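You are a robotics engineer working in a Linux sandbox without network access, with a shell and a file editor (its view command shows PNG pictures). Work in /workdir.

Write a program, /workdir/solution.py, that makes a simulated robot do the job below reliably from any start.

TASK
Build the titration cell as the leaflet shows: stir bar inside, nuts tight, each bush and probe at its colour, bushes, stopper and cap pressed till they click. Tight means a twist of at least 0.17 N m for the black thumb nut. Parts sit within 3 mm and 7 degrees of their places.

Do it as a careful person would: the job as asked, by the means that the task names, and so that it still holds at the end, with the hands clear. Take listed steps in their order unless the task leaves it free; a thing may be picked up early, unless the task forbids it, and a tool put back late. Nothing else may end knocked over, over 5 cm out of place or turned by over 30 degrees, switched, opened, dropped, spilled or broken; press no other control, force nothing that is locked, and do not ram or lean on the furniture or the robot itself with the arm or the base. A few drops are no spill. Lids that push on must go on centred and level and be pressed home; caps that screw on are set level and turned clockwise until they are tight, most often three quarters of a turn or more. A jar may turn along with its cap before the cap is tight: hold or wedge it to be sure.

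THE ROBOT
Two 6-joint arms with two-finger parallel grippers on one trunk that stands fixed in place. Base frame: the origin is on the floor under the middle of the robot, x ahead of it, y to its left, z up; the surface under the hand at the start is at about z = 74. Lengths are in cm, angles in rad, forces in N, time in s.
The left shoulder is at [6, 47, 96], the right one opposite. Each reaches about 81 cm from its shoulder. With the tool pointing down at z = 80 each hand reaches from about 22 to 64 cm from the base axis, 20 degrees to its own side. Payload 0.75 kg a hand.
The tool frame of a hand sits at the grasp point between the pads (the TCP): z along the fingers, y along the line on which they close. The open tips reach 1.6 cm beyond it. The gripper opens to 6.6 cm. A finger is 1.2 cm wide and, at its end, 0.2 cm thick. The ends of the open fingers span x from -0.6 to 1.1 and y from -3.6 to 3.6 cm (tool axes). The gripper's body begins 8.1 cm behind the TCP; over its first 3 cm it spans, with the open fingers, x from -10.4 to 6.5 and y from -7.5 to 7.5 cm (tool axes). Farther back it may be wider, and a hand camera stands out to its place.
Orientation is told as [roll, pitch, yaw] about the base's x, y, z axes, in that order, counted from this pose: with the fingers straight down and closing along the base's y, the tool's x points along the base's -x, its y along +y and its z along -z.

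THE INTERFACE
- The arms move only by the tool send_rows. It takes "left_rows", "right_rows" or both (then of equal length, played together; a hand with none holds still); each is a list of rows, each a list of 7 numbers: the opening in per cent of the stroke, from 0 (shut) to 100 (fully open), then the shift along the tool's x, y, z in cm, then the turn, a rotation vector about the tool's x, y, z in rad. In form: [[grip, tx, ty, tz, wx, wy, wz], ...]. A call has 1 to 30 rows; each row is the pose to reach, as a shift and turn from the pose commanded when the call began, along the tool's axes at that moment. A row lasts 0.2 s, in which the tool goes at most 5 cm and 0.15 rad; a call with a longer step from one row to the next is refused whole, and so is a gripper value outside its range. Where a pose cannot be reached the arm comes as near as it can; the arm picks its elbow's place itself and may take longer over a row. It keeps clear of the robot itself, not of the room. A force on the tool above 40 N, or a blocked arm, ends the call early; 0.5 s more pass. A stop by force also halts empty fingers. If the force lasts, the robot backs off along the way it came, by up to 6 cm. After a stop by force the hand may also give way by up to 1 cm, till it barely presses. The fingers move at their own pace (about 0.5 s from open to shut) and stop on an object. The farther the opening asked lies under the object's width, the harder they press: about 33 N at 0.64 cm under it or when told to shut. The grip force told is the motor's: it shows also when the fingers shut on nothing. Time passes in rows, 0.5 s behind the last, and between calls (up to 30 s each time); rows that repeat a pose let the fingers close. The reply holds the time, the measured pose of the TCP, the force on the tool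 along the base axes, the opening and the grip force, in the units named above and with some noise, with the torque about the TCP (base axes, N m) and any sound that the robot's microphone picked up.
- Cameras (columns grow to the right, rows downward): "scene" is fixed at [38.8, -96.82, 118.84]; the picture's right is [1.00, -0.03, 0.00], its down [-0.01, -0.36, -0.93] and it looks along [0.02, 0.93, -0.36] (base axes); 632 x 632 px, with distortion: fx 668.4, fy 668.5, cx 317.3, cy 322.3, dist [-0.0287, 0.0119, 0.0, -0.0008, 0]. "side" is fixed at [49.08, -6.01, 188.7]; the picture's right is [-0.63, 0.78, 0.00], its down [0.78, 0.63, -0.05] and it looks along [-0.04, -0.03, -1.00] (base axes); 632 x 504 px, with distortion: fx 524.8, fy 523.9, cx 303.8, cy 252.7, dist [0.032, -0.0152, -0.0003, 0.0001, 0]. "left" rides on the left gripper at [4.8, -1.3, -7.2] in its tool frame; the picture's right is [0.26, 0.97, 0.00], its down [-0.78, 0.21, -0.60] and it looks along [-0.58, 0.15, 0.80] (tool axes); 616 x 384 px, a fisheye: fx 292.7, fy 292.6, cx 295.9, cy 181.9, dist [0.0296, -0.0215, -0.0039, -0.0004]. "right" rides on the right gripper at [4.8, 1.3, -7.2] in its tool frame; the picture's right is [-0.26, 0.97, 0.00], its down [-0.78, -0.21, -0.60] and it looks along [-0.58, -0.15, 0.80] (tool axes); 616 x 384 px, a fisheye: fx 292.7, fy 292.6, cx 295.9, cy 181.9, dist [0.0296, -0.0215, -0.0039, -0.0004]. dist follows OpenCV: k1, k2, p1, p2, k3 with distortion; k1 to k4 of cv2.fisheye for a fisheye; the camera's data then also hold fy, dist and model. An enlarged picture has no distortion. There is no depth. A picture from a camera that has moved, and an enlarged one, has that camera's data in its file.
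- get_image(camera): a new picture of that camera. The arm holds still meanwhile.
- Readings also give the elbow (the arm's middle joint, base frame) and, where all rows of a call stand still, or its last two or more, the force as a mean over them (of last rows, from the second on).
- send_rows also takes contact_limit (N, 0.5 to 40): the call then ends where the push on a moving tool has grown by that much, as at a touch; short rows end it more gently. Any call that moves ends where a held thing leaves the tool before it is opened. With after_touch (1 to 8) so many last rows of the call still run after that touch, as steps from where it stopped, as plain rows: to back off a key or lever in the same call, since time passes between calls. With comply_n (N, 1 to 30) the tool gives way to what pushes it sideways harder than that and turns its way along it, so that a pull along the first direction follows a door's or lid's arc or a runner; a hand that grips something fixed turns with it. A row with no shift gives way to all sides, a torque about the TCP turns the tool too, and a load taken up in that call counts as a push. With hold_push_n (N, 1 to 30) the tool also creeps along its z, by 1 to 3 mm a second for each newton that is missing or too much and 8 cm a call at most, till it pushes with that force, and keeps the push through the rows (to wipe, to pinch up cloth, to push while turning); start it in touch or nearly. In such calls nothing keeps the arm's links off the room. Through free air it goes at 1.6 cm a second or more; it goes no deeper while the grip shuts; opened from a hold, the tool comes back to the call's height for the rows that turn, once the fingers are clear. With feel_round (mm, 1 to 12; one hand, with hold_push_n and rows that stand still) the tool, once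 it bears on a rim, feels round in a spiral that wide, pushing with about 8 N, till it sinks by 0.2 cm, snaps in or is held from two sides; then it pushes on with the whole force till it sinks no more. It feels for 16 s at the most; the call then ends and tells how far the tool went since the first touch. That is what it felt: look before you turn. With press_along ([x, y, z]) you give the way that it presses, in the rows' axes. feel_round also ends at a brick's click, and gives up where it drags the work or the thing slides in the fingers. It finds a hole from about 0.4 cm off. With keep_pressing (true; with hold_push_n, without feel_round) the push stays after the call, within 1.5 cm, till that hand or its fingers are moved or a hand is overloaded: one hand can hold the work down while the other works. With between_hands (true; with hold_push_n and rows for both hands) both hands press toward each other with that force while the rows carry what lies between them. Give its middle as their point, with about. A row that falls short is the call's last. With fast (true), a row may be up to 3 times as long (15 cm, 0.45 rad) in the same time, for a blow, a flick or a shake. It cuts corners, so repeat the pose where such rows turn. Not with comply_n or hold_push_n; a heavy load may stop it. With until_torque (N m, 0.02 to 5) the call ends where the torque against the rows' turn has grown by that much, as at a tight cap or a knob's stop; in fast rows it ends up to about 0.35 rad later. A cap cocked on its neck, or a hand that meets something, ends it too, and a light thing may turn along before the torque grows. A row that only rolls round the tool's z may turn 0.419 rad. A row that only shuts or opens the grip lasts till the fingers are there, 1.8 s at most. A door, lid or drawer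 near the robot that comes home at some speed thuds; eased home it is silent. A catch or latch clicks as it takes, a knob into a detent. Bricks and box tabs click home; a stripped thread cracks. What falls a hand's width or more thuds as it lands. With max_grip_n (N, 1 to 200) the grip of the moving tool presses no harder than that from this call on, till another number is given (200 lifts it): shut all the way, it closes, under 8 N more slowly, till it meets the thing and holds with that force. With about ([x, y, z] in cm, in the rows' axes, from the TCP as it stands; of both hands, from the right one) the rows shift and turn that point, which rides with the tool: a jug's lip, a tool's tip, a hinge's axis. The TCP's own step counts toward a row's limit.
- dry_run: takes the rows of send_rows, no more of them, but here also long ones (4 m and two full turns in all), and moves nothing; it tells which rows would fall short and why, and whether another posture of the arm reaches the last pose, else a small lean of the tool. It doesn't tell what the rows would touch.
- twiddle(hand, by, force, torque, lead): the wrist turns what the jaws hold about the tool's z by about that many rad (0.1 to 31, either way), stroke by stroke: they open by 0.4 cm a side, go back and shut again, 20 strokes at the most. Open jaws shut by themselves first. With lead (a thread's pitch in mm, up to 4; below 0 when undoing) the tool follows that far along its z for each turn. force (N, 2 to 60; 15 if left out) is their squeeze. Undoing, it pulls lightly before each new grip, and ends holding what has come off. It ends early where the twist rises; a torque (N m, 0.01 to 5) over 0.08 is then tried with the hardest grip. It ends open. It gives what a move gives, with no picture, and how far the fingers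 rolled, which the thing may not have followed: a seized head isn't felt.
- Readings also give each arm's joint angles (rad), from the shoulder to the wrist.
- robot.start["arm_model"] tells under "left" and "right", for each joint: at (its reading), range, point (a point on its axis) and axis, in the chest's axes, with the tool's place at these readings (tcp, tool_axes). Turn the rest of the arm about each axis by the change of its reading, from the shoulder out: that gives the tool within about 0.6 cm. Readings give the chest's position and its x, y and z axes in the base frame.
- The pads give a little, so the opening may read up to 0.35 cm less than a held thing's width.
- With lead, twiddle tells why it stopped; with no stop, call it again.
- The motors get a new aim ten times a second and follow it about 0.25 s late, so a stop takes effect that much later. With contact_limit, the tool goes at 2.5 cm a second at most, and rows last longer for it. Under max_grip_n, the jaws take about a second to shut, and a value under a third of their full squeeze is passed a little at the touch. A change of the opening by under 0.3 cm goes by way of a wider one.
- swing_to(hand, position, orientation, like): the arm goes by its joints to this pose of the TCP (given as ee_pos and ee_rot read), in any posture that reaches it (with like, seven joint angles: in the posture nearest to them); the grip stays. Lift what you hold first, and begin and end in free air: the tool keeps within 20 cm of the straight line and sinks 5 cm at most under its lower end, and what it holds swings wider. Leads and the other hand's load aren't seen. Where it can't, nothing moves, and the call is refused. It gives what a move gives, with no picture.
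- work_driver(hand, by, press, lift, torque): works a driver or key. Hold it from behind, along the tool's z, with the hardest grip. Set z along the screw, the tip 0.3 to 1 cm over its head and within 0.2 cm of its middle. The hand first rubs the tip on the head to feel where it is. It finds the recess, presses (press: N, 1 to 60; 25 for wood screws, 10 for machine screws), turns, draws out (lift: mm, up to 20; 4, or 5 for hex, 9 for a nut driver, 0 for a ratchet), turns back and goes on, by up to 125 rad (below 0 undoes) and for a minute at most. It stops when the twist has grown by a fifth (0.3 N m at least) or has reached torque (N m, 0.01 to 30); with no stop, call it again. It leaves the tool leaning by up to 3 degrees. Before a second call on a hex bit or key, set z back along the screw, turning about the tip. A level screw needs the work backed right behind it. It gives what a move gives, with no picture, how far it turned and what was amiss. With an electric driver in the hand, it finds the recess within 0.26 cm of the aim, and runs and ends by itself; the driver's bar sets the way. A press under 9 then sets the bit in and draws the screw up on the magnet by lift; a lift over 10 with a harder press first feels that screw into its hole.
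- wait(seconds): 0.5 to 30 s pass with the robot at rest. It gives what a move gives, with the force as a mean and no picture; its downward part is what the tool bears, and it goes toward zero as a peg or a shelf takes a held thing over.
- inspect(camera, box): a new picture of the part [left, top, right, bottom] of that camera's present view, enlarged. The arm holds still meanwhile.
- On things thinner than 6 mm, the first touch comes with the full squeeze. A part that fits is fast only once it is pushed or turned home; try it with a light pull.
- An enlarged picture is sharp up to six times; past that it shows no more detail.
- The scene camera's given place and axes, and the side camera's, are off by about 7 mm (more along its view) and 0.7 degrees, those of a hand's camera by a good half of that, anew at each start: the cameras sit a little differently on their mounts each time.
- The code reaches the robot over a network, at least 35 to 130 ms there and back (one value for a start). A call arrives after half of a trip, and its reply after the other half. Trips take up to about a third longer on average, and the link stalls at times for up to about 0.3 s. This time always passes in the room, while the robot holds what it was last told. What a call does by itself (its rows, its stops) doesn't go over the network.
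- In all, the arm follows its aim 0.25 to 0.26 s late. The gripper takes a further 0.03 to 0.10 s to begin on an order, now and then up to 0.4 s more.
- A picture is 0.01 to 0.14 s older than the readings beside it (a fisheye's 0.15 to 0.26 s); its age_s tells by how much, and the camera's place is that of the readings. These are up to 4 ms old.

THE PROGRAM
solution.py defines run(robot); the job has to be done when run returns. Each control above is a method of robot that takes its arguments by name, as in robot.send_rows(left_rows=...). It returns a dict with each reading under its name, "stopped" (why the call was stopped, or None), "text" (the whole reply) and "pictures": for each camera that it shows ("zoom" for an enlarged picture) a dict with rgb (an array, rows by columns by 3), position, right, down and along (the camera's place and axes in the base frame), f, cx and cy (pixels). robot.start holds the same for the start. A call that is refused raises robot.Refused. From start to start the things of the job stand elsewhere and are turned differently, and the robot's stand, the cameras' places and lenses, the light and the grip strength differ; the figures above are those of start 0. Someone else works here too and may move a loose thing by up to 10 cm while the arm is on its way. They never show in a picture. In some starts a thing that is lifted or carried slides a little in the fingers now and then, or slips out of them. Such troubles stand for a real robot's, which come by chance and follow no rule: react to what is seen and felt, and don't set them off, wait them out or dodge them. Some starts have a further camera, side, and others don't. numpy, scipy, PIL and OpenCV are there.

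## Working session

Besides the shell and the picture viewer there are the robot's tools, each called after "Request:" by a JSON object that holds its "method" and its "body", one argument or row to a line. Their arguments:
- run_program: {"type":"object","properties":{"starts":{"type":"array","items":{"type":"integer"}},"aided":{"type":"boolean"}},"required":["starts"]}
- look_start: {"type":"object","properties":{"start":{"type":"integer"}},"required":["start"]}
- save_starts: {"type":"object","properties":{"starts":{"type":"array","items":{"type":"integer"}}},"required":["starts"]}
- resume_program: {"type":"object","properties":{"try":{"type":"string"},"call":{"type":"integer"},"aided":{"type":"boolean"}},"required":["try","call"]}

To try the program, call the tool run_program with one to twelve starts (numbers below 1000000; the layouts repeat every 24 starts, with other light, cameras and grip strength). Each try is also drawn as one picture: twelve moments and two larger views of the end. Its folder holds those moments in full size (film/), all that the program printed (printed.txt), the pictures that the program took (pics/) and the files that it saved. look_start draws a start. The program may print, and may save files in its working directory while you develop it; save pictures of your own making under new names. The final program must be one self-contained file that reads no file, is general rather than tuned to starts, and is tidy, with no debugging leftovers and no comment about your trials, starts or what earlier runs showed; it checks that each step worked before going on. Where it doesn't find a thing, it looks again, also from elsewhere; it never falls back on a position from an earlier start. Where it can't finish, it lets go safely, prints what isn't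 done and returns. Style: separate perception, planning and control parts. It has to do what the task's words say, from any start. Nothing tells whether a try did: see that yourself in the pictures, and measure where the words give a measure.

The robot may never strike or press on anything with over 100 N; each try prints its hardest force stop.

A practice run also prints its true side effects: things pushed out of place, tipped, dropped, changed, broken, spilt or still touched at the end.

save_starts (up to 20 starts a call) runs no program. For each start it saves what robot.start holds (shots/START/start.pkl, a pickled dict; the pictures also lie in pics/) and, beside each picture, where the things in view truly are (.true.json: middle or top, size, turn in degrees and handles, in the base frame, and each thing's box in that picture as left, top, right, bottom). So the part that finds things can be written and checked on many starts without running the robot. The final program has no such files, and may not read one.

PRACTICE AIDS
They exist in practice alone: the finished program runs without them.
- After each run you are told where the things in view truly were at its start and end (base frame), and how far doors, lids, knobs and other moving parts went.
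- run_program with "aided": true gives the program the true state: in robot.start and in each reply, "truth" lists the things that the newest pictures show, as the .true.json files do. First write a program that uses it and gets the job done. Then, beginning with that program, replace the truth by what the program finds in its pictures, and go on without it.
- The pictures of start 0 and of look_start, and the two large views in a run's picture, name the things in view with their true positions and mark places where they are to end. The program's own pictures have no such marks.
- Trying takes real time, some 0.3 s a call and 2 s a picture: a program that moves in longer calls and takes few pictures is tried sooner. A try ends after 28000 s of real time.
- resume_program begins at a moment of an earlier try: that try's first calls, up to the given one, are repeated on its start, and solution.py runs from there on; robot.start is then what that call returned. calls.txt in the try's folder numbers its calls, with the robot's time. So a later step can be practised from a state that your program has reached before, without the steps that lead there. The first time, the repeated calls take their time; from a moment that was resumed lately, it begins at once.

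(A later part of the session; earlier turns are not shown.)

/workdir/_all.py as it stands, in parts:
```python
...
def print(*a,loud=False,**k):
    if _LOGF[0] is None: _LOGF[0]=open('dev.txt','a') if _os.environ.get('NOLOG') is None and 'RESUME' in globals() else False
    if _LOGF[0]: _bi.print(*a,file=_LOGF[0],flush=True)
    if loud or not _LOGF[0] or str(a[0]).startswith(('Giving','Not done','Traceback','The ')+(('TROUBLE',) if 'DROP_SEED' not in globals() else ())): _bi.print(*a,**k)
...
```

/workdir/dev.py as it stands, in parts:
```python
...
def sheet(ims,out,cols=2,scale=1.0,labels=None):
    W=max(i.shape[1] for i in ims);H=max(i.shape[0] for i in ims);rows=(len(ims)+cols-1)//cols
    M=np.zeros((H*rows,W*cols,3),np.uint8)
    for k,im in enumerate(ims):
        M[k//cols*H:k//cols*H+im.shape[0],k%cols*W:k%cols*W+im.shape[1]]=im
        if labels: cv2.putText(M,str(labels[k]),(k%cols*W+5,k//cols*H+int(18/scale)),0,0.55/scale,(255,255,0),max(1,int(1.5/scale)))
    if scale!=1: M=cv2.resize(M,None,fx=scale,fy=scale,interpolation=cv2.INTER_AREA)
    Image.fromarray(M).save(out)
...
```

```bash
cd /workdir; cat src/e_perception.py
```

```text
# ======================================================================================
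# Perception: calibrating the arms, finding the things and gauging what is held
# ======================================================================================

# Shares of a thing's edges that must show, and likelihoods of a match.
CELL_SEEN, GAUGED, SEEN, SPOTTED, SEATED, DOUBTLESS = 0.35, 0.5, 0.55, 0.6, 0.72, 0.9
LIKELY, CONVINCING = 0.45, 0.68
MAP_PITCH = 0.4
SHIFTS, TILTS = np.eye(6)[:3], np.eye(6)[2:5]
SLIDES = np.eye(6)[[0, 2, 4]]           # how a part can move between the pads, in tool axes
SWIVELS = [0.0, 0.1, -0.1, 0.2, -0.2, 0.35, -0.35]
LID_PLAY = spread((0.1, 0.1, 0.01), (0.002, 0.002, 0.01))


class World:
    """The things on the table; a pose of None means that a thing has not been found."""

    def __init__(self):
        self.cell = Body("cell", CELL)
        self.steps = parts_list(self.cell)
        self.parts = [part for step in self.steps for part in step]
        self.fixtures = []
        self.ground = None      # a solid over that part of the table which is known to be there

    @property
    def bodies(self):
        return [body for body in (self.cell, *self.parts, *self.fixtures) if body.pose is not None]

    def clear(self):
        self.fixtures = []
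        for part in self.parts:
            part.pose = None

    def is_free(self, point):
        return all(body.gaps(point[None], 1.0)[0] > 0.0 for body in self.bodies)

    def doubt(self, part, body, rest):
        """What speaks against a part being where a body is, in a way to rest."""
        point = body.middle
        sunk = rest != "racked" and any(body.gap_to(other, 1.0) < -0.3 for other in self.bodies)
        by_leaflet = point[0] > self.cell.pose.p[0] + LEAFLET + 1.5
        way = 0.0 if part.last_seen is None else flat_distance(point, part.last_seen)
        return (0.4 * sunk + 0.2 * by_leaflet + 0.12 * part.vain_looks(point)
                + 0.1 * (rest != part.kind.first_rest) + 0.004 * way)

    def covers(self, part):
        """What may hide a part at its seat; what reaches through the lid is too faint to go by."""
        vessel = [Body("vessel", VESSEL, self.cell.pose)] * (part.host is not self.cell)
        return [body for body in self.bodies if body is not part] + vessel

    @property
    def shelves(self):
        """The level faces over the table on which a part may come to lie: middle and half size."""
        cell = self.cell.pose
        lids = [part.pose for part in self.parts if part.kind is LID and part.pose]
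        return [(cell(UP * VESSEL_FLOOR), (VESSEL_RADIUS,) * 2), (cell(UP * PLATE_TOP), (6.5, 9.5)),
                *((lid(UP * LID_TOP), (9.0, 9.0)) for lid in lids),
                *((body.pose.p * [1, 1, 0] + UP * body.top, (body.shape.hull.radius,) * 2)
                  for body in self.fixtures)]


class Calibration:
    """Learns how the joints and hand cameras truly sit, from pictures of the fingers and cell."""

    OFFSET_SPREAD = np.array([0.015, 0.015, 0.015, 0.04, 0.04, 0.04])
    JOINT_NOISE = np.array([0.002, 0.002, 0.003, 0.006, 0.006, 0.006])
    MOUNT_SPREAD = spread(0.45, 0.006)
    CELL_FREEDOM = [0, 1, 5]

    def __init__(self, arms, cell):
        self.arms, self.cell = arms, cell
        self.samples = {}
        self.mounts = {arm: (arm.mount, np.diag(self.MOUNT_SPREAD) ** 2) for arm in arms}

    def fit_mount(self, arm, views):
        """Fits the open fingers to the median of the pictures, in which the background fades."""
        view = views[0].at(arm.told_mount)
        view.rgb = np.percentile([v.rgb for v in views], 60, axis=0).astype(np.uint8)
        view.blurs, view.rig, view.others = {}, [], []
        fingers = Body("fingers", finger_shape(STROKE), Pose())
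        camera = Unknown(view, self.MOUNT_SPREAD)
        shifts = grid(*[span(1.2, 0.12)] * 3, [0], [0], [0])
        view.pose = view.pose.nudged(-best_move([view], [fingers], [], shifts, ORIGIN, 0.12)[0])
        fit([view], [fingers], [], [camera], 0.2)
        if support([view], [fingers], []) > SEEN:
            arm.mount = view.pose
            self.mounts[arm] = view.pose, 4 * camera.covariance

    def add(self, view, angle):
        """Locates a camera, which may be turned by an angle, by the cell in its picture."""
        located = placed(view).at(view.pose)
        if not in_sight(located, [self.cell], [], 120):
            return
        aim_camera(located, [self.cell], [], angle)
        camera = Unknown(located, spread(2.0, 0.06))
        for reach in (1.0, 0.4):
            fit([located], [self.cell], [], [camera], reach)
        if support([located], [self.cell], [], 100) > SEEN:
            self.samples[view] = self.cell.pose.inverse() @ located.pose, 4 * camera.covariance
            self.solve()

    def solve(self):
        count = 12 * len(self.arms) + len(self.CELL_FREEDOM)
        for _ in range(4):
            blocks = [self.sample_rows(view, count) for view in self.samples]
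            blocks += [self.prior_rows(arm, count) for arm in self.arms]
            blocks.append((0.1 * np.eye(count)[-3:], np.zeros(3)))
            step = np.linalg.lstsq(*map(np.concatenate, zip(*blocks)), rcond=None)[0]
            for arm, change in zip(self.arms, step[:-3].reshape(-1, 12)):
                arm.offsets, arm.mount = arm.offsets + change[:6], arm.mount.nudged(change[6:])
            self.cell.pose = self.cell.pose.nudged(np.eye(6)[:, self.CELL_FREEDOM] @ step[-3:])

    def sample_rows(self, view, count):
        arm, (relative, covariance) = view.arm, self.samples[view]
        q = view.reading + arm.offsets
        expected, measured = arm.camera_at(view.reading), self.cell.pose @ relative
        jacobian = arm.linkage.jacobian(q, expected.p)
        rows, first = np.zeros((6, count)), 12 * self.arms.index(arm)
        rows[:, first:first + 12] = np.c_[jacobian, np.kron(np.eye(2), arm.linkage.tool(q).R)]
        rows[:, -3:] = -lever(measured.p - self.cell.pose.p)[:, self.CELL_FREEDOM]
        root = whitener(covariance + (jacobian * self.JOINT_NOISE ** 2) @ jacobian.T)
        miss = root @ expected.twist_to(measured)
        root = root / np.sqrt(1 + miss @ miss / 25)
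        return root @ rows, root @ expected.twist_to(measured)

    def prior_rows(self, arm, count):
        mount, covariance = self.mounts[arm]
        root = np.diag(np.r_[1 / self.OFFSET_SPREAD, np.zeros(6)])
        root[6:, 6:] = whitener(covariance)
        rows = np.eye(count)[12 * self.arms.index(arm):][:12]
        return root @ rows, root @ np.r_[-arm.offsets, arm.mount.twist_to(mount)]

    def learn(self, arm, views):
        self.fit_mount(arm, views)
        for view in views * 2:
            if view not in self.samples:
                self.add(view, 0.04 if self.count(arm) > 1 else 0.13)

    def count(self, arm):
        return sum(view.arm is arm for view in self.samples)


def placed(view):
    """Puts a hand camera's view, and the fingers in it, where the calibration now has them."""
    view.pose = view.arm.camera_at(view.reading)
    view.rig = [fingers.at(view.arm.mount.inverse()) for fingers in view.rig]
    return view


def whitener(covariance):
    return np.linalg.inv(np.linalg.cholesky(covariance))


class ColourMap:
    """A level sheet over a face: at each point, the share of the views that see a colour."""

    def __init__(self, views, covers, middle, half, height):
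        self.axes, self.floor = [middle[k] + span(half[k], MAP_PITCH) for k in (0, 1)], middle[2]
        size = [len(axis) for axis in self.axes]
        points = at_height(grid(*self.axes), self.floor + height)
        seen, votes = np.zeros(len(points)), {}
        for view in views:
            weight = np.minimum(view.scale(points), 12.0) ** 2 * view.shows(points, covers)
            columns, rows = view.project(points[weight > 0]).round().astype(int).T
            seen += weight
            for colour, mask in view.masks.items():
                votes.setdefault(colour, np.zeros(len(points)))[weight > 0] += \
                    weight[weight > 0] * mask[rows, columns]
        self.shares = {colour: (vote / (seen + 15.0)).reshape(size)
                       for colour, vote in votes.items()}

    def patches(self, colour, footprint, yaws):
        """Where, and how turned, patches of a colour with this outline lie: (merit, place, yaw)."""
        half = int(np.abs(footprint).max() * 1.42 / MAP_PITCH) + 4
        cells = grid(*[np.arange(-half, half + 1) * MAP_PITCH] * 2)
        planes = ConvexHull(footprint).equations
        merits = []
        for yaw in yaws:
            outside = (cells @ rot_z(yaw)[:2, :2] @ planes[:, :2].T + planes[:, 2]).max(1)
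            inner, ring = outside < 0.05, np.abs(outside - 1.0) < 0.6
            kernel = (inner / inner.sum() - ring / ring.sum()).reshape(2 * half + 1, -1)
            merits.append(cv2.filter2D(self.shares[colour], -1, kernel))
        merit, turn = np.max(merits, 0), np.argmax(merits, 0)
        peaks = np.argwhere((merit >= cv2.dilate(merit, np.ones((9, 9)))) & (merit > 0.08))
        found = [(merit[i, j], np.array([self.axes[0][i], self.axes[1][j], self.floor]),
                  yaws[turn[i, j]]) for i, j in peaks]
        return sorted(found, key=lambda patch: -patch[0])


class Match:
    """A thing on a level face, fitted from the best of some poses to the nearest views of it."""

    def __init__(self, thing, guesses, views, turn, covers):
        self.thing, self.body = thing, thing.at(guesses[0])
        self.covers = [cover for cover in covers if cover.name != thing.name]
        top = self.body.middle * [1, 1, 0] + UP * (self.body.top - 0.5)
        views = sorted(views, key=lambda view: -view.scale(top))
        views = (view.at(view.pose) for view in views if view.shows(top[None], self.covers)[0])
        self.views, self.share, self.likelihood = list(itertools.islice(views, 6)), 0.0, 0.0
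        if self.views:
            self.refine(guesses, top, turn)

    def refine(self, guesses, top, turn):
        twists = grid(span(1.2, 0.2), span(1.2, 0.2), [0], [0], [0], {-turn, 0.0, turn})
        trials = []
        for guess in guesses:
            twist, score = best_move(self.views[:4], [self.thing.at(guess)], self.covers,
                                     twists, top, 0.2)
            trials.append((score, guess.turned(rot_exp(twist[3:]), top).shifted(twist[:3])))
        self.body.pose = max(trials, key=lambda trial: trial[0])[1]
        unknowns = [Unknown(self.body, spread((1.0, 1.0, 1e-3), (1e-4, 1e-4, 2 * turn + 1e-4))),
                    *(Unknown(view, spread(0.1, 1e-4)) for view in self.views)]
        fit(self.views, [self.body], self.covers, unknowns, 0.3)
        self.share = support(self.views, [self.body], self.covers, 30)

    def weigh(self, odds):
        """Works out the likelihood: clear edges speak for the part, colour beyond them against."""
        if self.share:
            edges = [Edges(view, self.body, self.covers) for view in self.views]
            clear = np.concatenate([each.hits() * each.weight for each in edges]).mean()
            spill = np.mean([each.spill(self.thing.kind.colour) for each in edges])
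            self.likelihood = odds + clear - 0.7 * spill - 0.15 / len(edges)


class Sight:
    """Takes pictures and keeps the world up to date with them."""

    def __init__(self, link, arms, world):
        self.link, self.arms, self.world = link, arms, world
        self.calibration = Calibration(arms, world.cell)
        self.lenses = {arm: View(link.start["pictures"][arm.side]) for arm in arms}

    def take_scene(self):
        return View(self.link("get_image", camera="scene")["pictures"]["scene"])

    def take(self, arm):
        return self.hand_view(arm, self.link("get_image", camera=arm.side)["pictures"][arm.side])

    def zoom(self, arm, point, radius):
        """An enlarged picture of what lies within a radius of a point."""
        lens = self.lenses[arm].at(arm.camera)
        half = np.clip(radius * lens.scale(point), 32, lens.size[1] / 2 - 1)
        middle = np.clip(lens.project(point), half, lens.size - 1 - half)
        box = [int(round(edge)) for edge in (*(middle - half), *(middle + half))]
        reply = self.link("inspect", camera=arm.side, box=box)
        return self.hand_view(arm, reply["pictures"]["zoom"])

    def hand_view(self, arm, picture):
        view = View(picture)
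        view.arm, view.reading, view.pose = arm, arm.reading, arm.camera
        view.rig = [arm.bodies()[0].at(arm.mount.inverse())]
        view.others = arm.other.bodies()
        return view

    def find_cell(self, view, tilt):
        """Locates the cell in a view that may be off by tilt; False if it does not show."""
        def guess(seen, pose, half):
            shifts = grid(span(half, 0.5), span(half, 0.5), [0], [0], [0], span(0.3, 0.15))
            twist, score = best_move([seen], [cell.at(pose)], [], shifts, pose.p, 0.5)
            return score, pose.nudged(twist)

        def refine(pose, farther):
            line = cell.at(pose).middle - view.pose.p
            shift = unit(line * [1, 1, 0]) * farther
            seen = view.at(view.pose.turned(rot_between(line, line + shift), view.pose.p))
            body = cell.at(guess(seen, pose.shifted(shift), 1.5)[1])
            unknowns = [Unknown(body, spread((9.0, 9.0, 1e-3), (1e-4, 1e-4, 0.2))),
                        Unknown(seen, spread(0.7, tilt), prior=view.pose)]
            for reach in (1.0, 0.4):
                fit([seen], [body], [], unknowns, reach)
            return support([seen], [body], [], 150), body.pose

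        cell = self.world.cell
        guesses = [guess(view, Pose([x, y, TABLE]), 4.0)
                   for x, y in grid(np.arange(34, 75, 8), np.arange(-28, 29, 8))]
        guesses.sort(key=lambda scored: -scored[0])
        share, pose = max((refine(pose, farther) for _, pose in guesses[:5]
                           for farther in (-5, 0, 5)), key=lambda scored: scored[0])
        debug("say", "cell", round(share, 2), pose.p)
        cell.pose = pose if share > CELL_SEEN else None
        return share > CELL_SEEN

    def candidates(self, part, rest, sheet):
        """What may be a part in one of its ways to rest: (merit, poses, slack in yaw, covers)."""
        kind = part.kind
        resting = kind.centred(rest)
        height = {"racked": RACK_TOP + 0.7, "upright": 1.0}.get(rest, 0.6)
        corners = resting(kind.shape.hull.corners)[:, :2]
        if kind is LID:
            yaws, headings, slack = np.arange(36) * np.pi / 18, [0.0, np.pi], kind.spin_slack
        elif kind is BAR:
            yaws, headings, slack = np.arange(12) * np.pi / 12, [0.0], 0.2
        else:
            corners, yaws = circle(kind.width / 2, 12), [0.0]
            headings, slack = [0.0], kind.spin_slack
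            if rest == "lying":
                headings, slack = np.arange(8) * np.pi / 4, 0.26
        for merit, at, yaw in sheet(height).patches(kind.colour, corners, yaws):
            poses = [Pose(at, rot_z(yaw + heading)) @ resting for heading in headings]
            if self.world.is_free(poses[0](kind.mark)):
                yield merit, poses, slack, [Body("socket", SOCKET, Pose(at))] * (rest == "racked")

    def matches(self, part, rests, views, sheet):
        """The places where a part is likely to be, resting in one of some ways."""
        world, found, least = self.world, [], 0.0
        for rest in rests:
            candidates = self.candidates(part, rest, sheet)
            for merit, guesses, slack, covers in itertools.islice(candidates, 5):
                if merit > least:
                    match = Match(part, guesses, views, slack, world.bodies + covers)
                    match.weigh(0.3 * merit - world.doubt(part, match.body, rest))
                    found.append(match)
                    least = max(least, 0.4 * merit * (match.likelihood > CONVINCING))
        debug("matches", part, found)
        return [match for match in found if match.likelihood > LIKELY]

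    def sheets(self, views, middle, half):
        """Gives, for a height, the colour map over a level face."""
        return lru_cache(lambda height: ColourMap(views, self.world.bodies, middle, half, height))

    def in_seat(self, part, views):
        """The pose of a part if it shows in its own place, else None."""
        if part.kind is BAR:
            sheet = self.sheets(views, *self.world.shelves[0])
            return likeliest(self.matches(part, ["lying"], views, sheet))
        seated = [part.home.raised(height) for height in set(np.linspace(0, part.kind.thread, 3))]
        match = Match(part, seated, views, 0.0, self.world.covers(part))
        if (match.share - 0.03 * part.vain_looks(match.body.middle) > SEATED
                and flat_distance(match.body.pose.p, part.home.p) < 0.6):
            return part.home.raised(part.height_of(match.body.pose))
        return None

    def around(self, part, views, place):
        """The matches of a lost part on the table round a place, and on what stands there."""
        found = self.matches(part, part.kind.rests, views, self.sheets(views, place, (16.0, 16.0)))
        rests = [rest for rest in part.kind.rests if rest != "racked"]
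        for middle, half in self.world.shelves:
            if flat_distance(middle, place) < 16.0:
                found += self.matches(part, rests, views, self.sheets(views, middle, half))
        return found

    def search(self, parts, views, sheet, apart=np.inf):
        """Puts parts, as laid out and at most so far apart, where they are likeliest together."""
        def agree(first, second):
            a, b = first.body, second.body
            return 1.5 < flat_distance(a.middle, b.middle) < apart and a.gap_to(b, 1.0) > -0.2

        options = [[None, *self.matches(part, [part.kind.first_rest], views, sheet)]
                   for part in parts]
        choices = [[match for match in choice if match] for choice in itertools.product(*options)]
        choices.sort(key=lambda choice: -sum(match.likelihood - LIKELY / 2 for match in choice))
        for match in next(choice for choice in choices
                          if all(agree(*pair) for pair in itertools.combinations(choice, 2))):
            match.thing.pose = match.body.pose

    def survey(self, views):
        """Finds the parts as they were laid out, and what else stands among them."""
        world = self.world
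        world.clear()
        area = world.cell.pose.p + [-5.0, -3.0, 0.0], (21.0, 42.0)
        bar, lid, nuts, bushes, stopper, probes, cap = world.steps
        self.search(probes, views, self.sheets(views, *area), RACK_SPAN)
        racked = [probe.pose.p[:2] for probe in probes if probe.pose is not None]
        world.fixtures += [rack_around(racked)] if racked else []
        sheet = self.sheets(views, *area)
        squares = sheet(2.2).patches("white", rectangle(2.0, 2.0), np.arange(6) * np.pi / 12)
        blocks = [Match(Body("block", BLOCK), [Pose(at, rot_z(yaw))], views, 0.12, world.bodies)
                  for _, at, yaw in squares[:4]]
        blocks.sort(key=lambda block: -block.share)
        world.fixtures += [block.body for block in blocks[:1] if block.share > SEEN]
        for parts in (lid, nuts, bushes + cap, stopper, bar):
            self.search(parts, views, sheet)
        corners = np.vstack([body.pose(body.shape.hull.corners) for body in world.bodies])
        world.ground = slab(outline(corners[:, :2]), 0.0, 2 * TABLE)

    def spot(self, arm, part):
        """Locates a loose part from close by; False if it is no longer where it was."""
        view = self.zoom(arm, part.middle, part.shape.hull.radius + 2.0)
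        turn = 0.1 if part.pose.tilt > 0.5 else part.kind.spin_slack
        match = Match(part, [part.pose], [view], turn, self.world.bodies)
        if match.share > SPOTTED:
            tilt = 0.015 if "racked" in part.kind.rests else 1e-4
            unknown = Unknown(match.body, spread((0.5, 0.5, 0.02), (tilt, tilt, turn + 1e-4)))
            fit([view], [match.body], match.covers, [unknown], 0.1)
            part.pose = match.body.pose
        debug("spot", part.name, match.share, [view], [part], match.covers)
        return match.share > SPOTTED

    def landmarks(self, part):
        """The things by which the cameras are located when a part is brought to its seat."""
        cell = self.world.cell
        fitted = [other for other in self.world.parts if other.fitted and other.kind is not BAR]
        return [body for body in [cell] * (part.host is cell) + fitted if body is not part]

    def locate(self, view, landmarks, covers, slack):
        """Moves a view's pose to where the landmarks match; gives it as an unknown."""
        camera, found = Unknown(view, spread(0.2, 0.008)), []
        if not in_sight(view, landmarks, covers):
            return camera
        wide = slack * (0.35 + 0.025 * np.linalg.norm(landmarks[0].middle - view.pose.p))
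        for sizes in ((), (0.2,), (wide, 0.2)):
            view.pose = camera.prior
            for size in sizes:
                shifts = grid(*[span(size, size / 9)] * 2, span(0.4, 0.4)) @ view.pose.R.T
                twist, _ = best_move([view], landmarks, covers, np.c_[shifts, 0 * shifts], ORIGIN,
                                     size / 9)
                view.pose = view.pose.nudged(-twist)
            fit([view], landmarks, covers, [camera], 0.15)
            found.append((support([view], landmarks, covers), view.pose))
            if found[-1][0] > DOUBTLESS:
                break
        view.pose = max(found, key=lambda match: match[0])[1]
        return camera

    def look_at_seat(self, arm, part, pose):
        """Enlarged pictures of a part at a pose over its seat, from its own arm and the other."""
        corners = np.vstack([pose(part.shape.hull.corners), part.home(part.shape.hull.corners[:1])])
        middle = (corners.min(0) + corners.max(0)) / 2
        radius = max(4.5, np.linalg.norm(corners - middle, axis=1).max() + 1.5)
        return [self.zoom(eye, middle, radius) for eye in (arm, arm.other)]

    def gauge(self, arm, part, slack=1.0):
        """Measures where a part, held or not, and an arm are to the part's seat.

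        slack widens the search. Returns False if the part or the seat fails to show.
        """
        held = arm.load is part
        body = part.at(arm.tool @ arm.hold if held else part.pose)
        own, _ = views = self.look_at_seat(arm, part, body.pose)
        debug("gauging", self, arm, part, views, slack)
        landmarks = self.landmarks(part)
        covers = [*self.world.covers(part), body]
        cameras = [self.locate(view, landmarks, covers, slack) for view in views]
        if (slack > 1.0 and in_sight(own, landmarks, covers)
                and support(views[1:], landmarks, covers) < GAUGED):
            views, cameras = views[:1], cameras[:1]
        if held:
            tool = own.pose @ arm.mount.inverse()
            guesses = held_guesses(views, part, covers, tool, arm.hold, slack)
            body.pose = trace(views, part, covers, guesses)
            unknown = Unknown(body, spread(9.0, 1.0))
            ties = [(cameras[0], unknown, own.pose.inverse() @ body.pose, spread(0.3, 0.06))]
        else:
            body.pose = trace(views, part, covers, free_guesses(views, part, covers, slack))
            unknown, ties = Unknown(body, spread(0.5, 0.05)), []
        afloat = [Unknown(lid, LID_PLAY) for lid in landmarks[1:] if lid.kind is LID]
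        for reach in (0.3, 0.08):
            fit(views, [body, *landmarks], covers, [*cameras, unknown, *afloat], reach, ties)
        shares = [support(views, [body], covers), support(views, landmarks, covers),
                  *(support([v], landmarks, covers) for v in views
                    if in_sight(v, landmarks, covers))]
        debug("gauge", part.name, shares, views, [body, *landmarks], covers)
        if min(shares) < GAUGED:
            return slack == 1.0 and self.gauge(arm, part, 2.0)
        for view in views:
            view.arm.bias = view.pose @ view.arm.camera_at(view.reading).inverse()
        part.pose = body.pose
        if held:
            arm.hold = arm.tool.inverse() @ body.pose
        return True


def likeliest(matches):
    """The pose of the best of some matches; None for none."""
    return max(matches, key=lambda match: match.likelihood).body.pose if matches else None


def trace(views, part, covers, guesses):
    """The pose in which a part's edges match best, near one of some guesses."""
    found = []
    for guess in guesses:
        body = part.at(guess)
        for ways, size in ((SHIFTS, 0.25), (TILTS, 0.5), (SHIFTS, 0.15)):
            sweep(views, body, covers, ways, size, body.pose(part.kind.mark))
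        fit(views, [body], covers, [Unknown(body, spread(0.3, 0.06))], 0.2)
        found.append((support(views, [body], covers), body.pose))
        if found[-1][0] > DOUBTLESS:
            break
    return max(found, key=lambda match: match[0])[1]


def free_guesses(views, part, covers, slack):
    """Rough poses of a part that has been let go of."""
    body = part.at(part.pose)
    yield body.pose
    sweep(views, body, covers, SHIFTS, 0.9 * slack, body.middle)
    yield body.pose


def held_guesses(views, part, covers, tool, hold, slack):
    """Rough poses of a part that may have slid and swivelled between the pads."""
    slides = SLIDES @ np.kron(np.eye(2), tool.R.T)
    for swivel in SWIVELS:
        body = part.at(tool @ hold.turned(rot_y(swivel), PAD))
        for _ in range(2):
            sweep(views, body, covers, slides, 0.9 * slack, tool(PAD))
        yield body.pose


def rack_around(places):
    middle, size, degrees = cv2.minAreaRect(np.array(places, np.float32))
    shape = Shape(solids=[slab(rectangle(size[0] / 2 + 2.0, size[1] / 2 + 2.0), 0.0, RACK_TOP)])
    return Body("rack", shape, Pose([*middle, TABLE], rot_z(np.radians(degrees))))
```

```bash
cd /workdir; cat dev.py | head -80; python3 - <<'E'
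import glob,numpy as np,cv2
from PIL import Image
from dev import sheet
d='runs/044_start272/pics/'
fs=sorted(glob.glob(d+'*.png'),key=lambda f:int(f.split('/')[-1].split('_')[0]))
print([f.split('/')[-1] for f in fs[:50]])
sel=[d+'001_scene.png',d+'038_scene.png',d+'073_scene.png']
ims=[np.array(Image.open(f).convert('RGB')) for f in sel]
sheet(ims,'v/a.png',3,0.8,[f[-13:] for f in sel])
sel=[f for f in fs if 'left' in f and 0<int(f.split('/')[-1].split('_')[0])<36]
ims=[np.array(Image.open(f).convert('RGB'))[::-1,::-1] for f in sel]
sheet(ims,'v/b.png',3,0.8,[f[-13:] for f in sel])
E
```

```text
import glob,json,pickle,sys,os
from PIL import Image
ns={}
_src=''.join(open(f).read()+'\n\n' for f in sorted(glob.glob('/workdir/src/*.py')))
open(f'/workdir/_all{os.getpid()}.tmp','w').write(_src+open('/workdir/hook.py').read());os.replace(f'/workdir/_all{os.getpid()}.tmp','/workdir/_all.py')
from _all import *
import _all
np.set_printoptions(precision=2,suppress=True,linewidth=220)
def pic(f):
    p=json.load(open(f.replace('.png','.json')));p['rgb']=np.array(Image.open(f).convert('RGB'));return p
def lv(f): return View(pic(f))
def draw(view,bodies,covers=(),k=2,slack=0.02,flip=False):
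    im=cv2.resize(view.rgb.astype(np.uint8),None,fx=k,fy=k,interpolation=cv2.INTER_CUBIC)
    for b in bodies:
        e=Edges(view,b,covers)
        if not len(e): continue
        for p,w in zip(e.pixels,e.hits()):
            c=(0,255,0) if w else (255,0,255)
            q=(p+0.5)*k-0.5
            cv2.circle(im,(int(round(q[0]*16)),int(round(q[1]*16))),14,c,-1,cv2.LINE_AA,4)
    return im[::-1,::-1].copy() if flip else im
def sheet(ims,out,cols=2,scale=1.0,labels=None):
    W=max(i.shape[1] for i in ims);H=max(i.shape[0] for i in ims);rows=(len(ims)+cols-1)//cols
    M=np.zeros((H*rows,W*cols,3),np.uint8)
    for k,im in enumerate(ims):
        M[k//cols*H:k//cols*H+im.shape[0],k%cols*W:k%cols*W+im.shape[1]]=im
        if labels: cv2.putText(M,str(labels[k]),(k%cols*W+5,k//cols*H+int(18/scale)),0,0.55/scale,(255,255,0),max(1,int(1.5/scale)))
    if scale!=1: M=cv2.resize(M,None,fx=scale,fy=scale,interpolation=cv2.INTER_AREA)
    Image.fromarray(M).save(out)
class _V:
    def rays(self, pixels):
        """Directions, in base axes, along which these pixels look."""
        bent = (np.asarray(pixels, float) - self.centre) / self.focal
        ideal = bent.copy()
        for _ in range(12):
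            if self.model == "fisheye":
                angle = np.linalg.norm(ideal, axis=-1, keepdims=True) + 1e-12
                rays = np.concatenate([ideal * np.sin(angle) / angle, np.cos(angle)], -1)
            else:
                rays = np.concatenate([ideal, np.ones_like(ideal[..., :1])], -1)
            ideal = ideal + bent - lens_forward(self.model, self.dist, rays)
        return unit(rays) @ self.pose.R.T

    def on_level(self, pixels, z):
        rays = self.rays(pixels)
        return self.pose.p + rays * (z - self.pose.p[2]) / np.minimum(rays[..., 2:], -1e-3)

View.rays=_V.rays;View.on_level=_V.on_level
['000_scene.png', '000_left.png', '000_right.png', '000_side.png', '001_scene.png', '007_left.png', '011_left.png', '014_left.png', '018_left.png', '021_left.png', '025_left.png', '028_left.png', '032_left.png', '035_left.png', '038_scene.png', '042_left.png', '045_left.png', '049_left.png', '052_left.png', '056_left.png', '059_left.png', '063_left.png', '066_left.png', '070_left.png', '073_scene.png', '079_left.png', '083_left.png', '086_left.png', '090_left.png', '093_left.png', '097_left.png', '100_left.png', '104_left.png', '107_left.png', '113_right.png', '116_right.png', '120_right.png', '123_right.png', '127_right.png', '130_right.png', '133_right.png', '137_right.png', '140_right.png', '145_zoom.png', '164_right.png', '167_right.png', '170_right.png', '177_zoom.png', '191_zoom.png', '192_zoom.png']
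```

View /workdir/v/a.png

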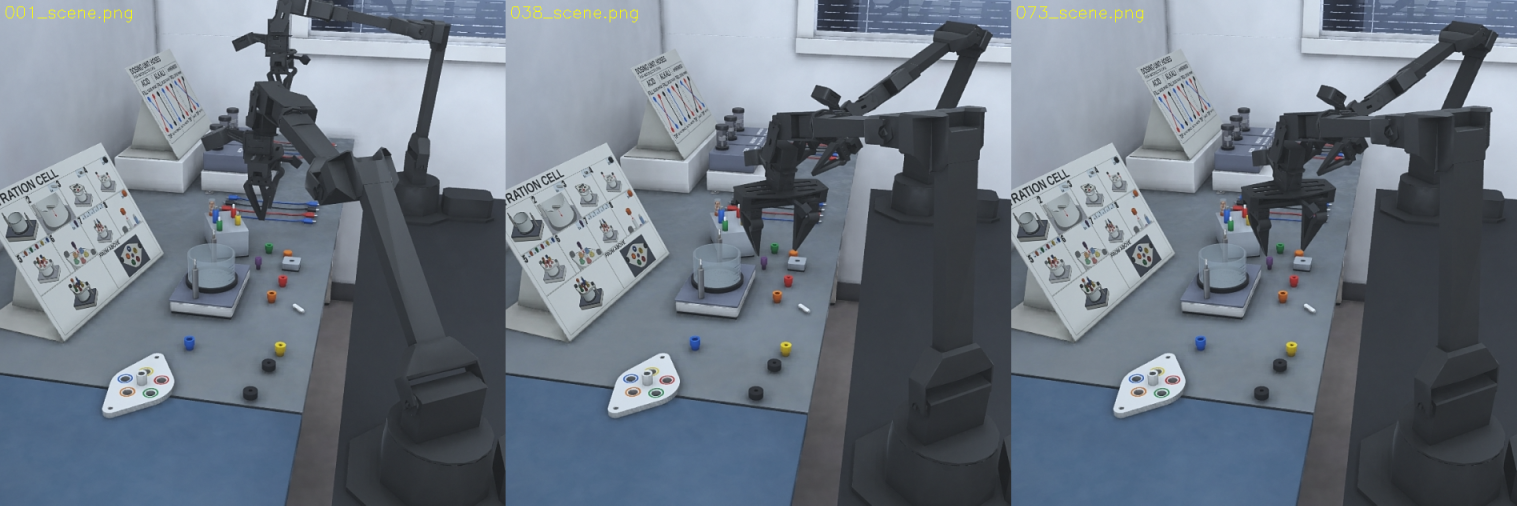

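View /workdir/v/b.png

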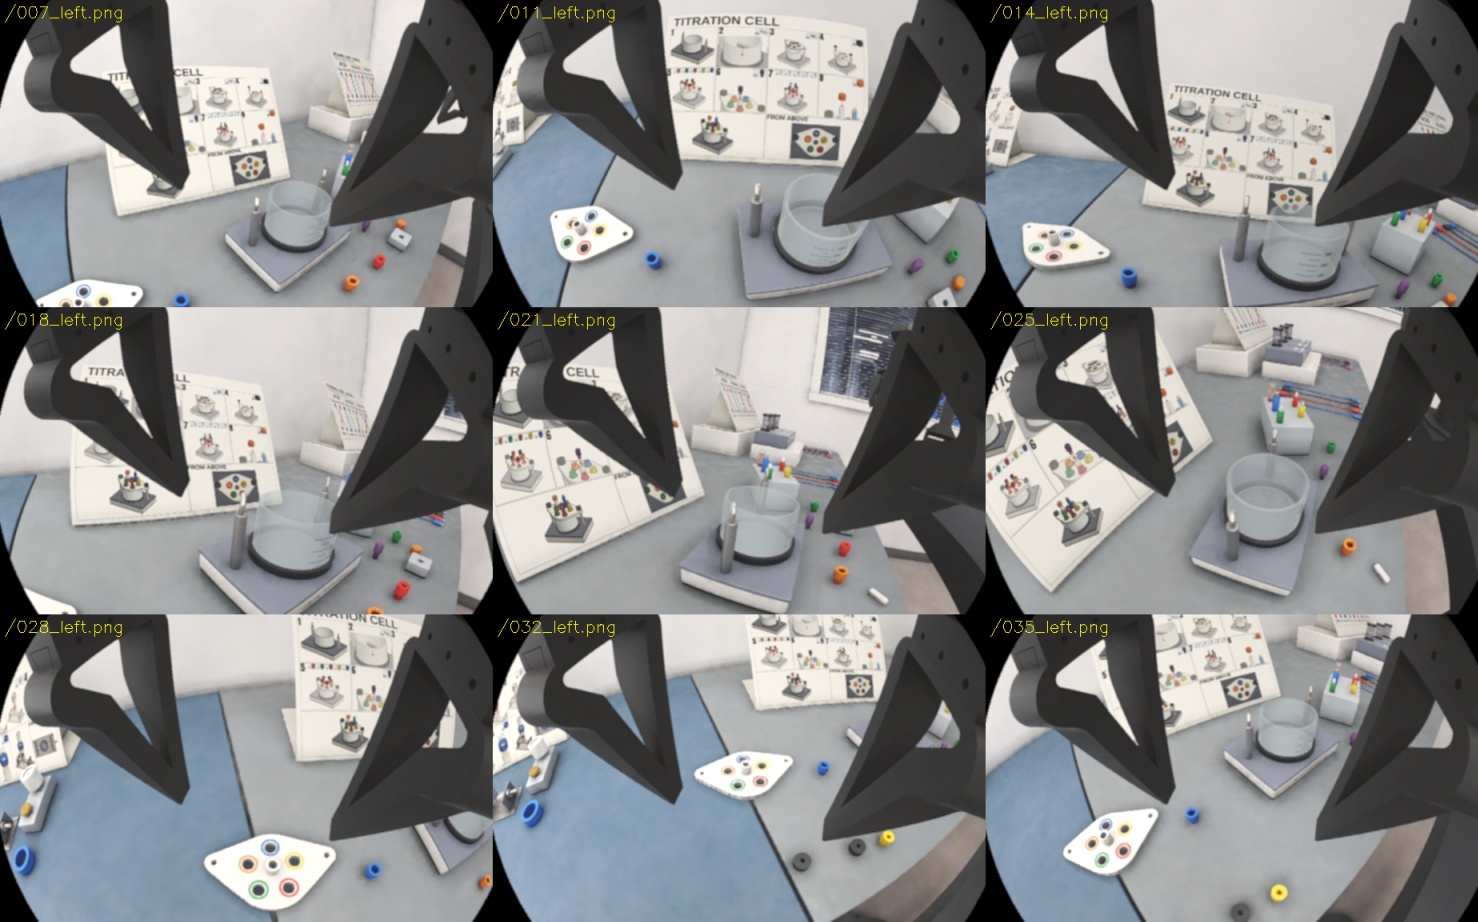

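```bash
cd /workdir; cat src/g_control.py; sed -n 1,140p src/d_vision.py
```

```text
# ======================================================================================
# Control: moving an arm with soft, sticking joints
# ======================================================================================

# How far a joint's aim leads its angle while that falls and while it rises: a fixed part
# in rad, and a part for each N m of the arm's weight on the joint.
LEAD_FALLING = np.array([[-0.7, -2.8, -8.2, -4.8, -6.4, -5.0], [0, -4.6, -2.5, -19, 0, 0]]) * 1e-3
LEAD_RISING = np.array([[0.7, -2.0, 12.6, 4.8, 6.7, 5.0], [0, -0.5, -3.4, -19, -14, 0]]) * 1e-3
STIFFNESS = np.array([43.0, 250.0, 230.0, 20.0, 50.0, 10.0])     # N m per rad
LANDING_NOISE = np.array([1.5, 2.5, 3.0, 2.5, 2.5, 2.5]) * 1e-3
LEAST_STEP = 4e-4


class Trouble(Exception):
    """Something went wrong that the step at hand cannot mend by itself."""


class Refusal(Trouble):
    """The robot would not do what it was asked."""


class Loss(Trouble):
    """A thing is nowhere to be seen."""


class Link:
    """Passes calls to the robot, hands the readings to the arms and counts the clicks heard."""

    def __init__(self, robot):
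        self.robot, self.start, self.latches = robot, robot.start, 0
        self.arms = [Arm(self, "left"), Arm(self, "right")]
        self.arms[0].other, self.arms[1].other = self.arms[::-1]

    def __call__(self, control, **arguments):
        try:
            reply = getattr(self.robot, control)(**arguments)
        except self.robot.Refused as refusal:
            raise Refusal(str(refusal)) from refusal
        for arm in self.arms:
            if f"{arm.side}_ee_pos" in reply:
                arm.note(reply)
        heard = str(reply.get("heard"))
        self.latches += heard.count("snap") + heard.count("click") - heard.count("pop")
        return reply


class Arm:
    """One arm. reading and aim are the robot's joint angles, q the true ones."""

    def __init__(self, link, side):
        start = link.start
        self.link, self.side = link, side
        self.signs = np.array([-1, 1, 1, -1, 1, -1]) if side == "left" else np.ones(6)
        shoulder = np.add(start["chest position"], start["arm_model"][side]["point"][1])
        self.linkage = Linkage(shoulder)
        self.offsets, self.bias = np.zeros(6), Pose()
        self.trim = np.zeros((2, 6))
        self.other, self.load, self.hold = None, None, None
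        self.note(start)
        self.aim, self.opening = self.reading, STROKE
        self.is_adrift = False      # after a stop the aim is uncertain till the next swing
        camera = View(start["pictures"][side]).told
        self.mount = self.told_mount = self.linkage.tool(self.reading).inverse() @ camera

    def note(self, reply):
        def told(name):
            return np.array(reply[f"{self.side}_{name}"], float)

        turn = Rotation.from_euler("xyz", told("ee_rot")).as_matrix()
        tool = Pose(told("ee_pos"), turn @ HAND_DOWN)
        angles = np.delete(told("joint angles"), 2) * self.signs
        self.reading = self.linkage.approach(angles, tool, ORIGIN, spread(0.01, 1e-3), 1e-3)
        self.width, self.torque = float(told("gripper_width")), told("wrist_torque")

    def holds(self, part):
        return abs(self.width + 0.1 - part.kind.width) < 0.4

    def take_up(self, reply, aim):
        """Checks the reply to a move toward an aim."""
        self.aim = aim
        if reply["stopped"]:
            self.lose_aim()
            raise Trouble(reply["stopped"])
        if self.load and not self.holds(self.load):
            raise Trouble(f"the {self.load.name} has slipped")
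        if self.is_stretched and aim[2] > ELBOW_STRAIGHT + 0.25:
            self.is_adrift = True
            raise Trouble(f"the {self.side} elbow does not bend")

    @property
    def is_stretched(self):
        return self.reading[2] < ELBOW_STRAIGHT + 0.06

    @property
    def q(self):
        return self.reading + self.offsets

    @property
    def tool(self):
        return self.bias @ self.linkage.tool(self.q)

    @property
    def camera(self):
        return self.tool @ self.mount

    @property
    def height(self):
        """How far the load is over its seat."""
        return self.load.height_of(self.tool @ self.hold)

    def over_seat(self, height):
        """The tool pose that holds the load a height over its seat."""
        home = self.load.home_for(self.tool @ self.hold)
        return home.shifted(home.axis * height) @ self.hold.inverse()

    def camera_at(self, reading):
        return self.linkage.tool(reading + self.offsets) @ self.mount

    def bodies(self):
        return [body.at(self.bias @ body.pose)
                for body in self.linkage.bodies(self.q, self.width, self.side)]

    def leads(self, q):
        """How far the aims lead the joints while these fall and while they rise."""
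        load = np.array([np.ones(6), self.linkage.weight_torques(q)])
        return (np.array([LEAD_FALLING, LEAD_RISING]) * load).sum(1) + self.trim

    def aim_for(self, q, step):
        """The aim that brings each joint to q by a step, or leaves it at rest."""
        falling, rising = self.leads(q)
        share = (1 + np.sign(step) * (np.abs(step) > LEAST_STEP)) / 2
        return q - self.offsets + falling + share * (rising - falling)

    def send(self, aims, **options):
        """Plays joint aims as rows."""
        rows, last = [], self.aim
        for aim in aims:
            twist = self.linkage.tool(last).twist_to(self.linkage.tool(aim))
            count = int(max(np.linalg.norm(twist[:3]) / 4.0, np.linalg.norm(twist[3:]) / 0.145)) + 1
            rows += list(np.linspace(last, aim, count + 1)[1:])
            last = aim
        for first in range(0, len(rows), 30):
            origin = self.linkage.tool(self.aim).inverse()
            steps = [origin @ self.linkage.tool(aim) for aim in rows[first:first + 30]]
            grip = 100 * self.opening / STROKE
            table = [np.r_[grip, step.p, rot_log(step.R)].tolist() for step in steps]
            reply = self.link("send_rows", **{f"{self.side}_rows": table}, **options)
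            self.take_up(reply, rows[first:first + 30][-1])

    def track(self, path):
        """Follows true joint angles and comes to rest at the last."""
        aims = [self.aim_for(q, q - before) for before, q in zip([self.q, *path], path)]
        self.send(aims + aims[-1:])

    def swing(self, q, splits=2):
        """Goes to true joint angles through free air, in parts if need be; False if refused."""
        aim = self.aim_for(q, q - self.q)
        tool = self.linkage.tool(aim)
        try:
            reply = self.link(
                "swing_to", hand=self.side, position=tool.p.tolist(),
                orientation=Rotation.from_matrix(tool.R @ HAND_DOWN).as_euler("xyz").tolist(),
                like=np.insert(aim * self.signs, 2, 0.0).tolist())
        except Refusal:
            stops = (self.q + q) / 2, q
            return splits > 0 and all(self.swing(stop, splits - 1) for stop in stops)
        self.bias, self.trim, self.is_adrift = Pose(), self.trim / 2, False
        self.take_up(reply, aim)
        return True

    def steer(self, q):
        """Goes to true joint angles by rows in place of a swing; False if it falls short."""
        self.track(np.linspace(self.q, q, int(np.abs(q - self.q).max() / 0.15) + 2)[1:])
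        if self.swing(q, 0):
            return True
        self.lose_aim()
        return False

    def lose_aim(self):
        self.aim, self.is_adrift = self.aim_for(self.q, np.zeros(6)), True

    def flex(self):
        """Bends a straight elbow the right way: it follows the hand, which nods and draws in."""
        self.swing(self.q)
        straight = self.aim + (ELBOW_STRAIGHT - self.aim[2]) * np.array([0, -0.5, 1, 0, -0.5, 0])
        stages = (-0.6, 0.0), (0.0, 0.0), (0.15, 0.3), (0.15, 0.8), (0.15, 0.8)
        self.send([straight + [0, -0.1 - bend / 2, bend, 0, nod * np.cos(straight[3]) - bend / 2, 0]
                   for nod, bend in stages])

    def line_to(self, goal, pace, q=None):
        """Joint angles along a straight line to a tool pose, pace cm apart."""
        goal, path = self.bias.inverse() @ goal, [self.q if q is None else q]
        start = self.linkage.tool(path[0])
        twist = start.twist_to(goal)
        count = int(max(np.linalg.norm(twist[:3]) / pace, np.linalg.norm(twist[3:]) / 0.135)) + 1
        for share in np.arange(1, count + 1) / count:
            tool = self.linkage.within_reach(start.toward(goal, share))
            path.append(self.linkage.approach(path[-1], tool, ORIGIN, spread(0.005, 0.002), 0.1))
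        return path[1:]

    def glide(self, *goals, pace=2.0):
        path = []
        for goal in goals:
            path += self.line_to(goal, pace, path[-1] if path else None)
        self.track(path)

    def step_to(self, goal, point, tolerance):
        """The step of those joints that bring a point of the tool surest to its goal.

        Each joint that moves lands a little off, so the others are better left at rest.
        """
        at = self.tool @ Pose(point)
        miss = at.twist_to(goal @ Pose(point)) / tolerance
        jacobian = self.linkage.jacobian(self.q, self.bias.inverse()(at.p)) / tolerance[:, None]
        best = (np.inf, None)
        for moving in grid(*[(0, 1)] * 6)[1:]:
            columns = jacobian * moving
            step = np.linalg.solve(columns.T @ columns + np.eye(6) / 0.1 ** 2, columns.T @ miss)
            risk = ((columns @ step - miss) ** 2).sum() + ((columns * LANDING_NOISE) ** 2).sum()
            best = min(best, (risk, step), key=lambda option: option[0])
        return best[1], np.linalg.norm(miss)

    def settle(self, goal, point, tolerance, tries=5):
        """Trims the tool, in free air, till a point of it is within a tolerance of its goal."""
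        for _ in range(tries):
            step, miss = self.step_to(goal, point, np.array(tolerance))
            debug("settle", miss, (self.tool @ Pose(point)).twist_to(goal @ Pose(point)), step)
            if miss < 1.0:
                return
            target = self.q + step
            self.track([target])
            for sense, trim in zip((-1, 1), self.trim):
                trim += 0.5 * np.clip(target - self.q, -0.008, 0.008) * (sense * step > -LEAST_STEP)

    def press(self, q, force, outward=0.0):
        """Bears down and outward through the load with forces, in N, without leaving a posture."""
        jacobian = self.linkage.jacobian(q, self.linkage.tool(q)(self.hold.p))
        torques = rot_z(q[0]) @ [outward, 0.0, -force] @ jacobian[:3] / 100
        aim = self.aim_for(q, np.sign(torques)) + torques / STIFFNESS
        self.send([(self.aim + aim) / 2, aim, aim])

    def open_to(self, width):
        self.opening = min(width, STROKE)
        self.send([self.aim])

    def shut(self, force=200.0):
        self.opening = 0.0
        self.send([self.aim], max_grip_n=force)
# ======================================================================================
# Perception: pictures, and fitting shapes to their edges
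# ======================================================================================

FISHEYE_RIM = 1.05
FAINTEST_STEP, CLEAR_STEP = 3.0, 16.0
# For each colour: the middle and half width of its hues in degrees, and its least saturation.
HUE_RANGES = {"red": (-1, 11, 0.42), "orange": (24, 13, 0.3), "yellow": (51, 13, 0.4),
              "green": (135, 25, 0.25), "blue": (222, 14, 0.42), "purple": (293, 25, 0.18)}


def lens_forward(model, dist, rays):
    """Rays in a camera's axes to distorted coordinates at unit focal length."""
    if model == "fisheye":
        across = np.hypot(rays[..., 0], rays[..., 1]) + 1e-12
        angle = np.minimum(np.arctan2(across, rays[..., 2]), 1.35)
        bent = angle * np.polyval([*dist[::-1], 1.0], angle ** 2)
        return rays[..., :2] * (bent / across)[..., None]
    xy = rays[..., :2] / np.maximum(rays[..., 2:], 1e-3)
    if dist is None:
        return xy
    k1, k2, p1, p2, k3 = dist
    x, y = xy[..., 0], xy[..., 1]
    r2 = np.minimum(x * x + y * y, 2.0)
    gain = 1 + r2 * (k1 + r2 * (k2 + r2 * k3))
    return np.stack([x * gain + 2 * p1 * x * y + p2 * (r2 + 2 * x * x),
                     y * gain + p1 * (r2 + 2 * y * y) + 2 * p2 * x * y], -1)


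class View:
    """A picture with its lens. told is the camera's pose by the robot, pose the best known.

    rig lists the bodies that ride with the camera, in its frame, and others the other arm's.
    """

    def __init__(self, picture):
        axes = np.array([picture[k] for k in ("right", "down", "along")], float).T
        self.told = Pose(picture["position"], Rotation.from_matrix(axes).as_matrix())
        self.pose = self.told
        self.focal = np.array([picture["f"], picture.get("fy", picture["f"])], float)
        self.centre = np.array([picture["cx"], picture["cy"]], float)
        self.model = picture.get("model")
        self.dist = None if picture.get("dist") is None else np.array(picture["dist"], float)
        self.rgb = np.asarray(picture["rgb"], np.uint8)
        self.size = np.array(self.rgb.shape[1::-1])
        self.blurs, self.rig, self.others = {}, [], []

    def at(self, pose):
        view = copy.copy(self)
        view.pose = pose
        return view

    def blurred(self, sigma):
        if sigma not in self.blurs:
            self.blurs[sigma] = cv2.GaussianBlur(self.rgb, (0, 0), sigma)
        return self.blurs[sigma]

    @cached_property
    def masks(self):
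        """For each colour, the pixels that have it."""
        value, low = self.rgb.max(-1), self.rgb.min(-1)
        plain = (low > 50) & (value < 245) & (low > 0.78 * value)
        grey = np.median(self.rgb[plain], axis=0) if plain.any() else np.full(3, 128.0)
        balanced = (self.blurred(0.6) / grey).astype(np.float32)
        hue, saturation, value = cv2.split(cv2.cvtColor(balanced, cv2.COLOR_RGB2HSV))
        masks = {colour: (np.abs((hue - middle + 180) % 360 - 180) < half)
                 & (saturation > least) & (value > 0.2)
                 for colour, (middle, half, least) in HUE_RANGES.items()}
        coarse = np.clip(np.where(value < 0.6, 1.0, value)[::4, ::4] * 100, 0, 255)
        around = cv2.resize(cv2.medianBlur(coarse.astype(np.uint8), 31), tuple(self.size)) / 100
        masks["black"] = (value < 0.72 * around) & (saturation < 0.3)
        masks["white"] = (value > 1.1 * around) & (saturation < 0.15)
        return masks

    def project(self, points):
        rays = (np.asarray(points) - self.pose.p) @ self.pose.R
        return lens_forward(self.model, self.dist, rays) * self.focal + self.centre

    def contains(self, pixels, margin=3.0):
        inside = ((pixels > margin) & (pixels < self.size - 1 - margin)).all(-1)
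        if self.model == "fisheye":
            inside &= np.linalg.norm((pixels - self.centre) / self.focal, axis=-1) < FISHEYE_RIM
        return inside

    def shows(self, points, covers):
        """Which of the points are in the picture and behind none of the covers."""
        shown = self.contains(self.project(points))
        for cover in [*(b.at(self.pose @ b.pose) for b in self.rig), *self.others, *covers]:
            if shown.any():
                shown[shown] = ~cover.hides(self.pose.p, points[shown], cover.shape.halo)
        return shown

    def scale(self, points):
        """Pixels per cm at these points."""
        return self.focal[0] / np.linalg.norm(np.asarray(points) - self.pose.p, axis=-1)

    def slopes(self, points):
        """Pixels, and how they change as the points move: n x 2 and n x 2 x 3."""
        pixels = self.project(points)
        moved = self.project(points[:, None] + 1e-4 * np.eye(3))
        return pixels, (moved - pixels[:, None]).transpose(0, 2, 1) / 1e-4

    def sample(self, pixels, sigma=0.6):
        flat = np.asarray(pixels, np.float32).reshape(-1, pixels.shape[-2], 2)
        colours = cv2.remap(self.blurred(sigma), flat, None, cv2.INTER_LINEAR,
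                            borderMode=cv2.BORDER_REPLICATE)
        return colours.reshape(*pixels.shape[:-1], 3).astype(np.float32)


class Edges:
    """The edges that a body should show in a view, and where the picture has them."""

    def __init__(self, view, body, covers, most=500):
        self.view, self.body = view, body
        point, tangent, first, second, look, crease = body.shape.edges.transpose(1, 0, 2)
        toward = unit(body.pose.inverse()(view.pose.p) - point)
        facing = (first * toward).sum(1), (second * toward).sum(1)
        is_outline = (facing[0] > 0) != (facing[1] > 0)
        is_crease = (facing[0] > 0.08) & (facing[1] > 0.08)
        contrast = np.where(is_outline[:, None], look, crease * is_crease[:, None])
        outward = np.where(is_outline[:, None], first + second, second - first)
        keep = np.flatnonzero(np.abs(contrast).sum(1) > 0)
        keep = keep[~body.hides(view.pose.p, body.pose(point[keep]), -0.03)]
        keep = keep[view.shows(body.pose(point[keep]), [c for c in covers if c.name != body.name])]
        keep = keep[::len(keep) // most + 1]
        self.local, self.contrast, self.is_outline = point[keep], contrast[keep], is_outline[keep]
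        self.pixels, slopes = view.slopes(body.pose(self.local))
        along = unit(np.einsum("nij,nj->ni", slopes, tangent[keep] @ body.pose.R.T))
        across = along[:, ::-1] * [1, -1]
        side = np.einsum("ni,nij,nj->n", across, slopes, outward[keep] @ body.pose.R.T)
        self.along, self.across = along, across * np.sign(side)[:, None]
        self.found = self.pixels.copy()
        self.weight, self.offset = np.zeros((2, len(keep)))

    def __len__(self):
        return len(self.local)

    def steps(self, colour_steps):
        """How strongly colour steps (outside to inside) agree with the expected contrast."""
        contrast = self.contrast.reshape(len(self), *[1] * (colour_steps.ndim - 2), 3)
```

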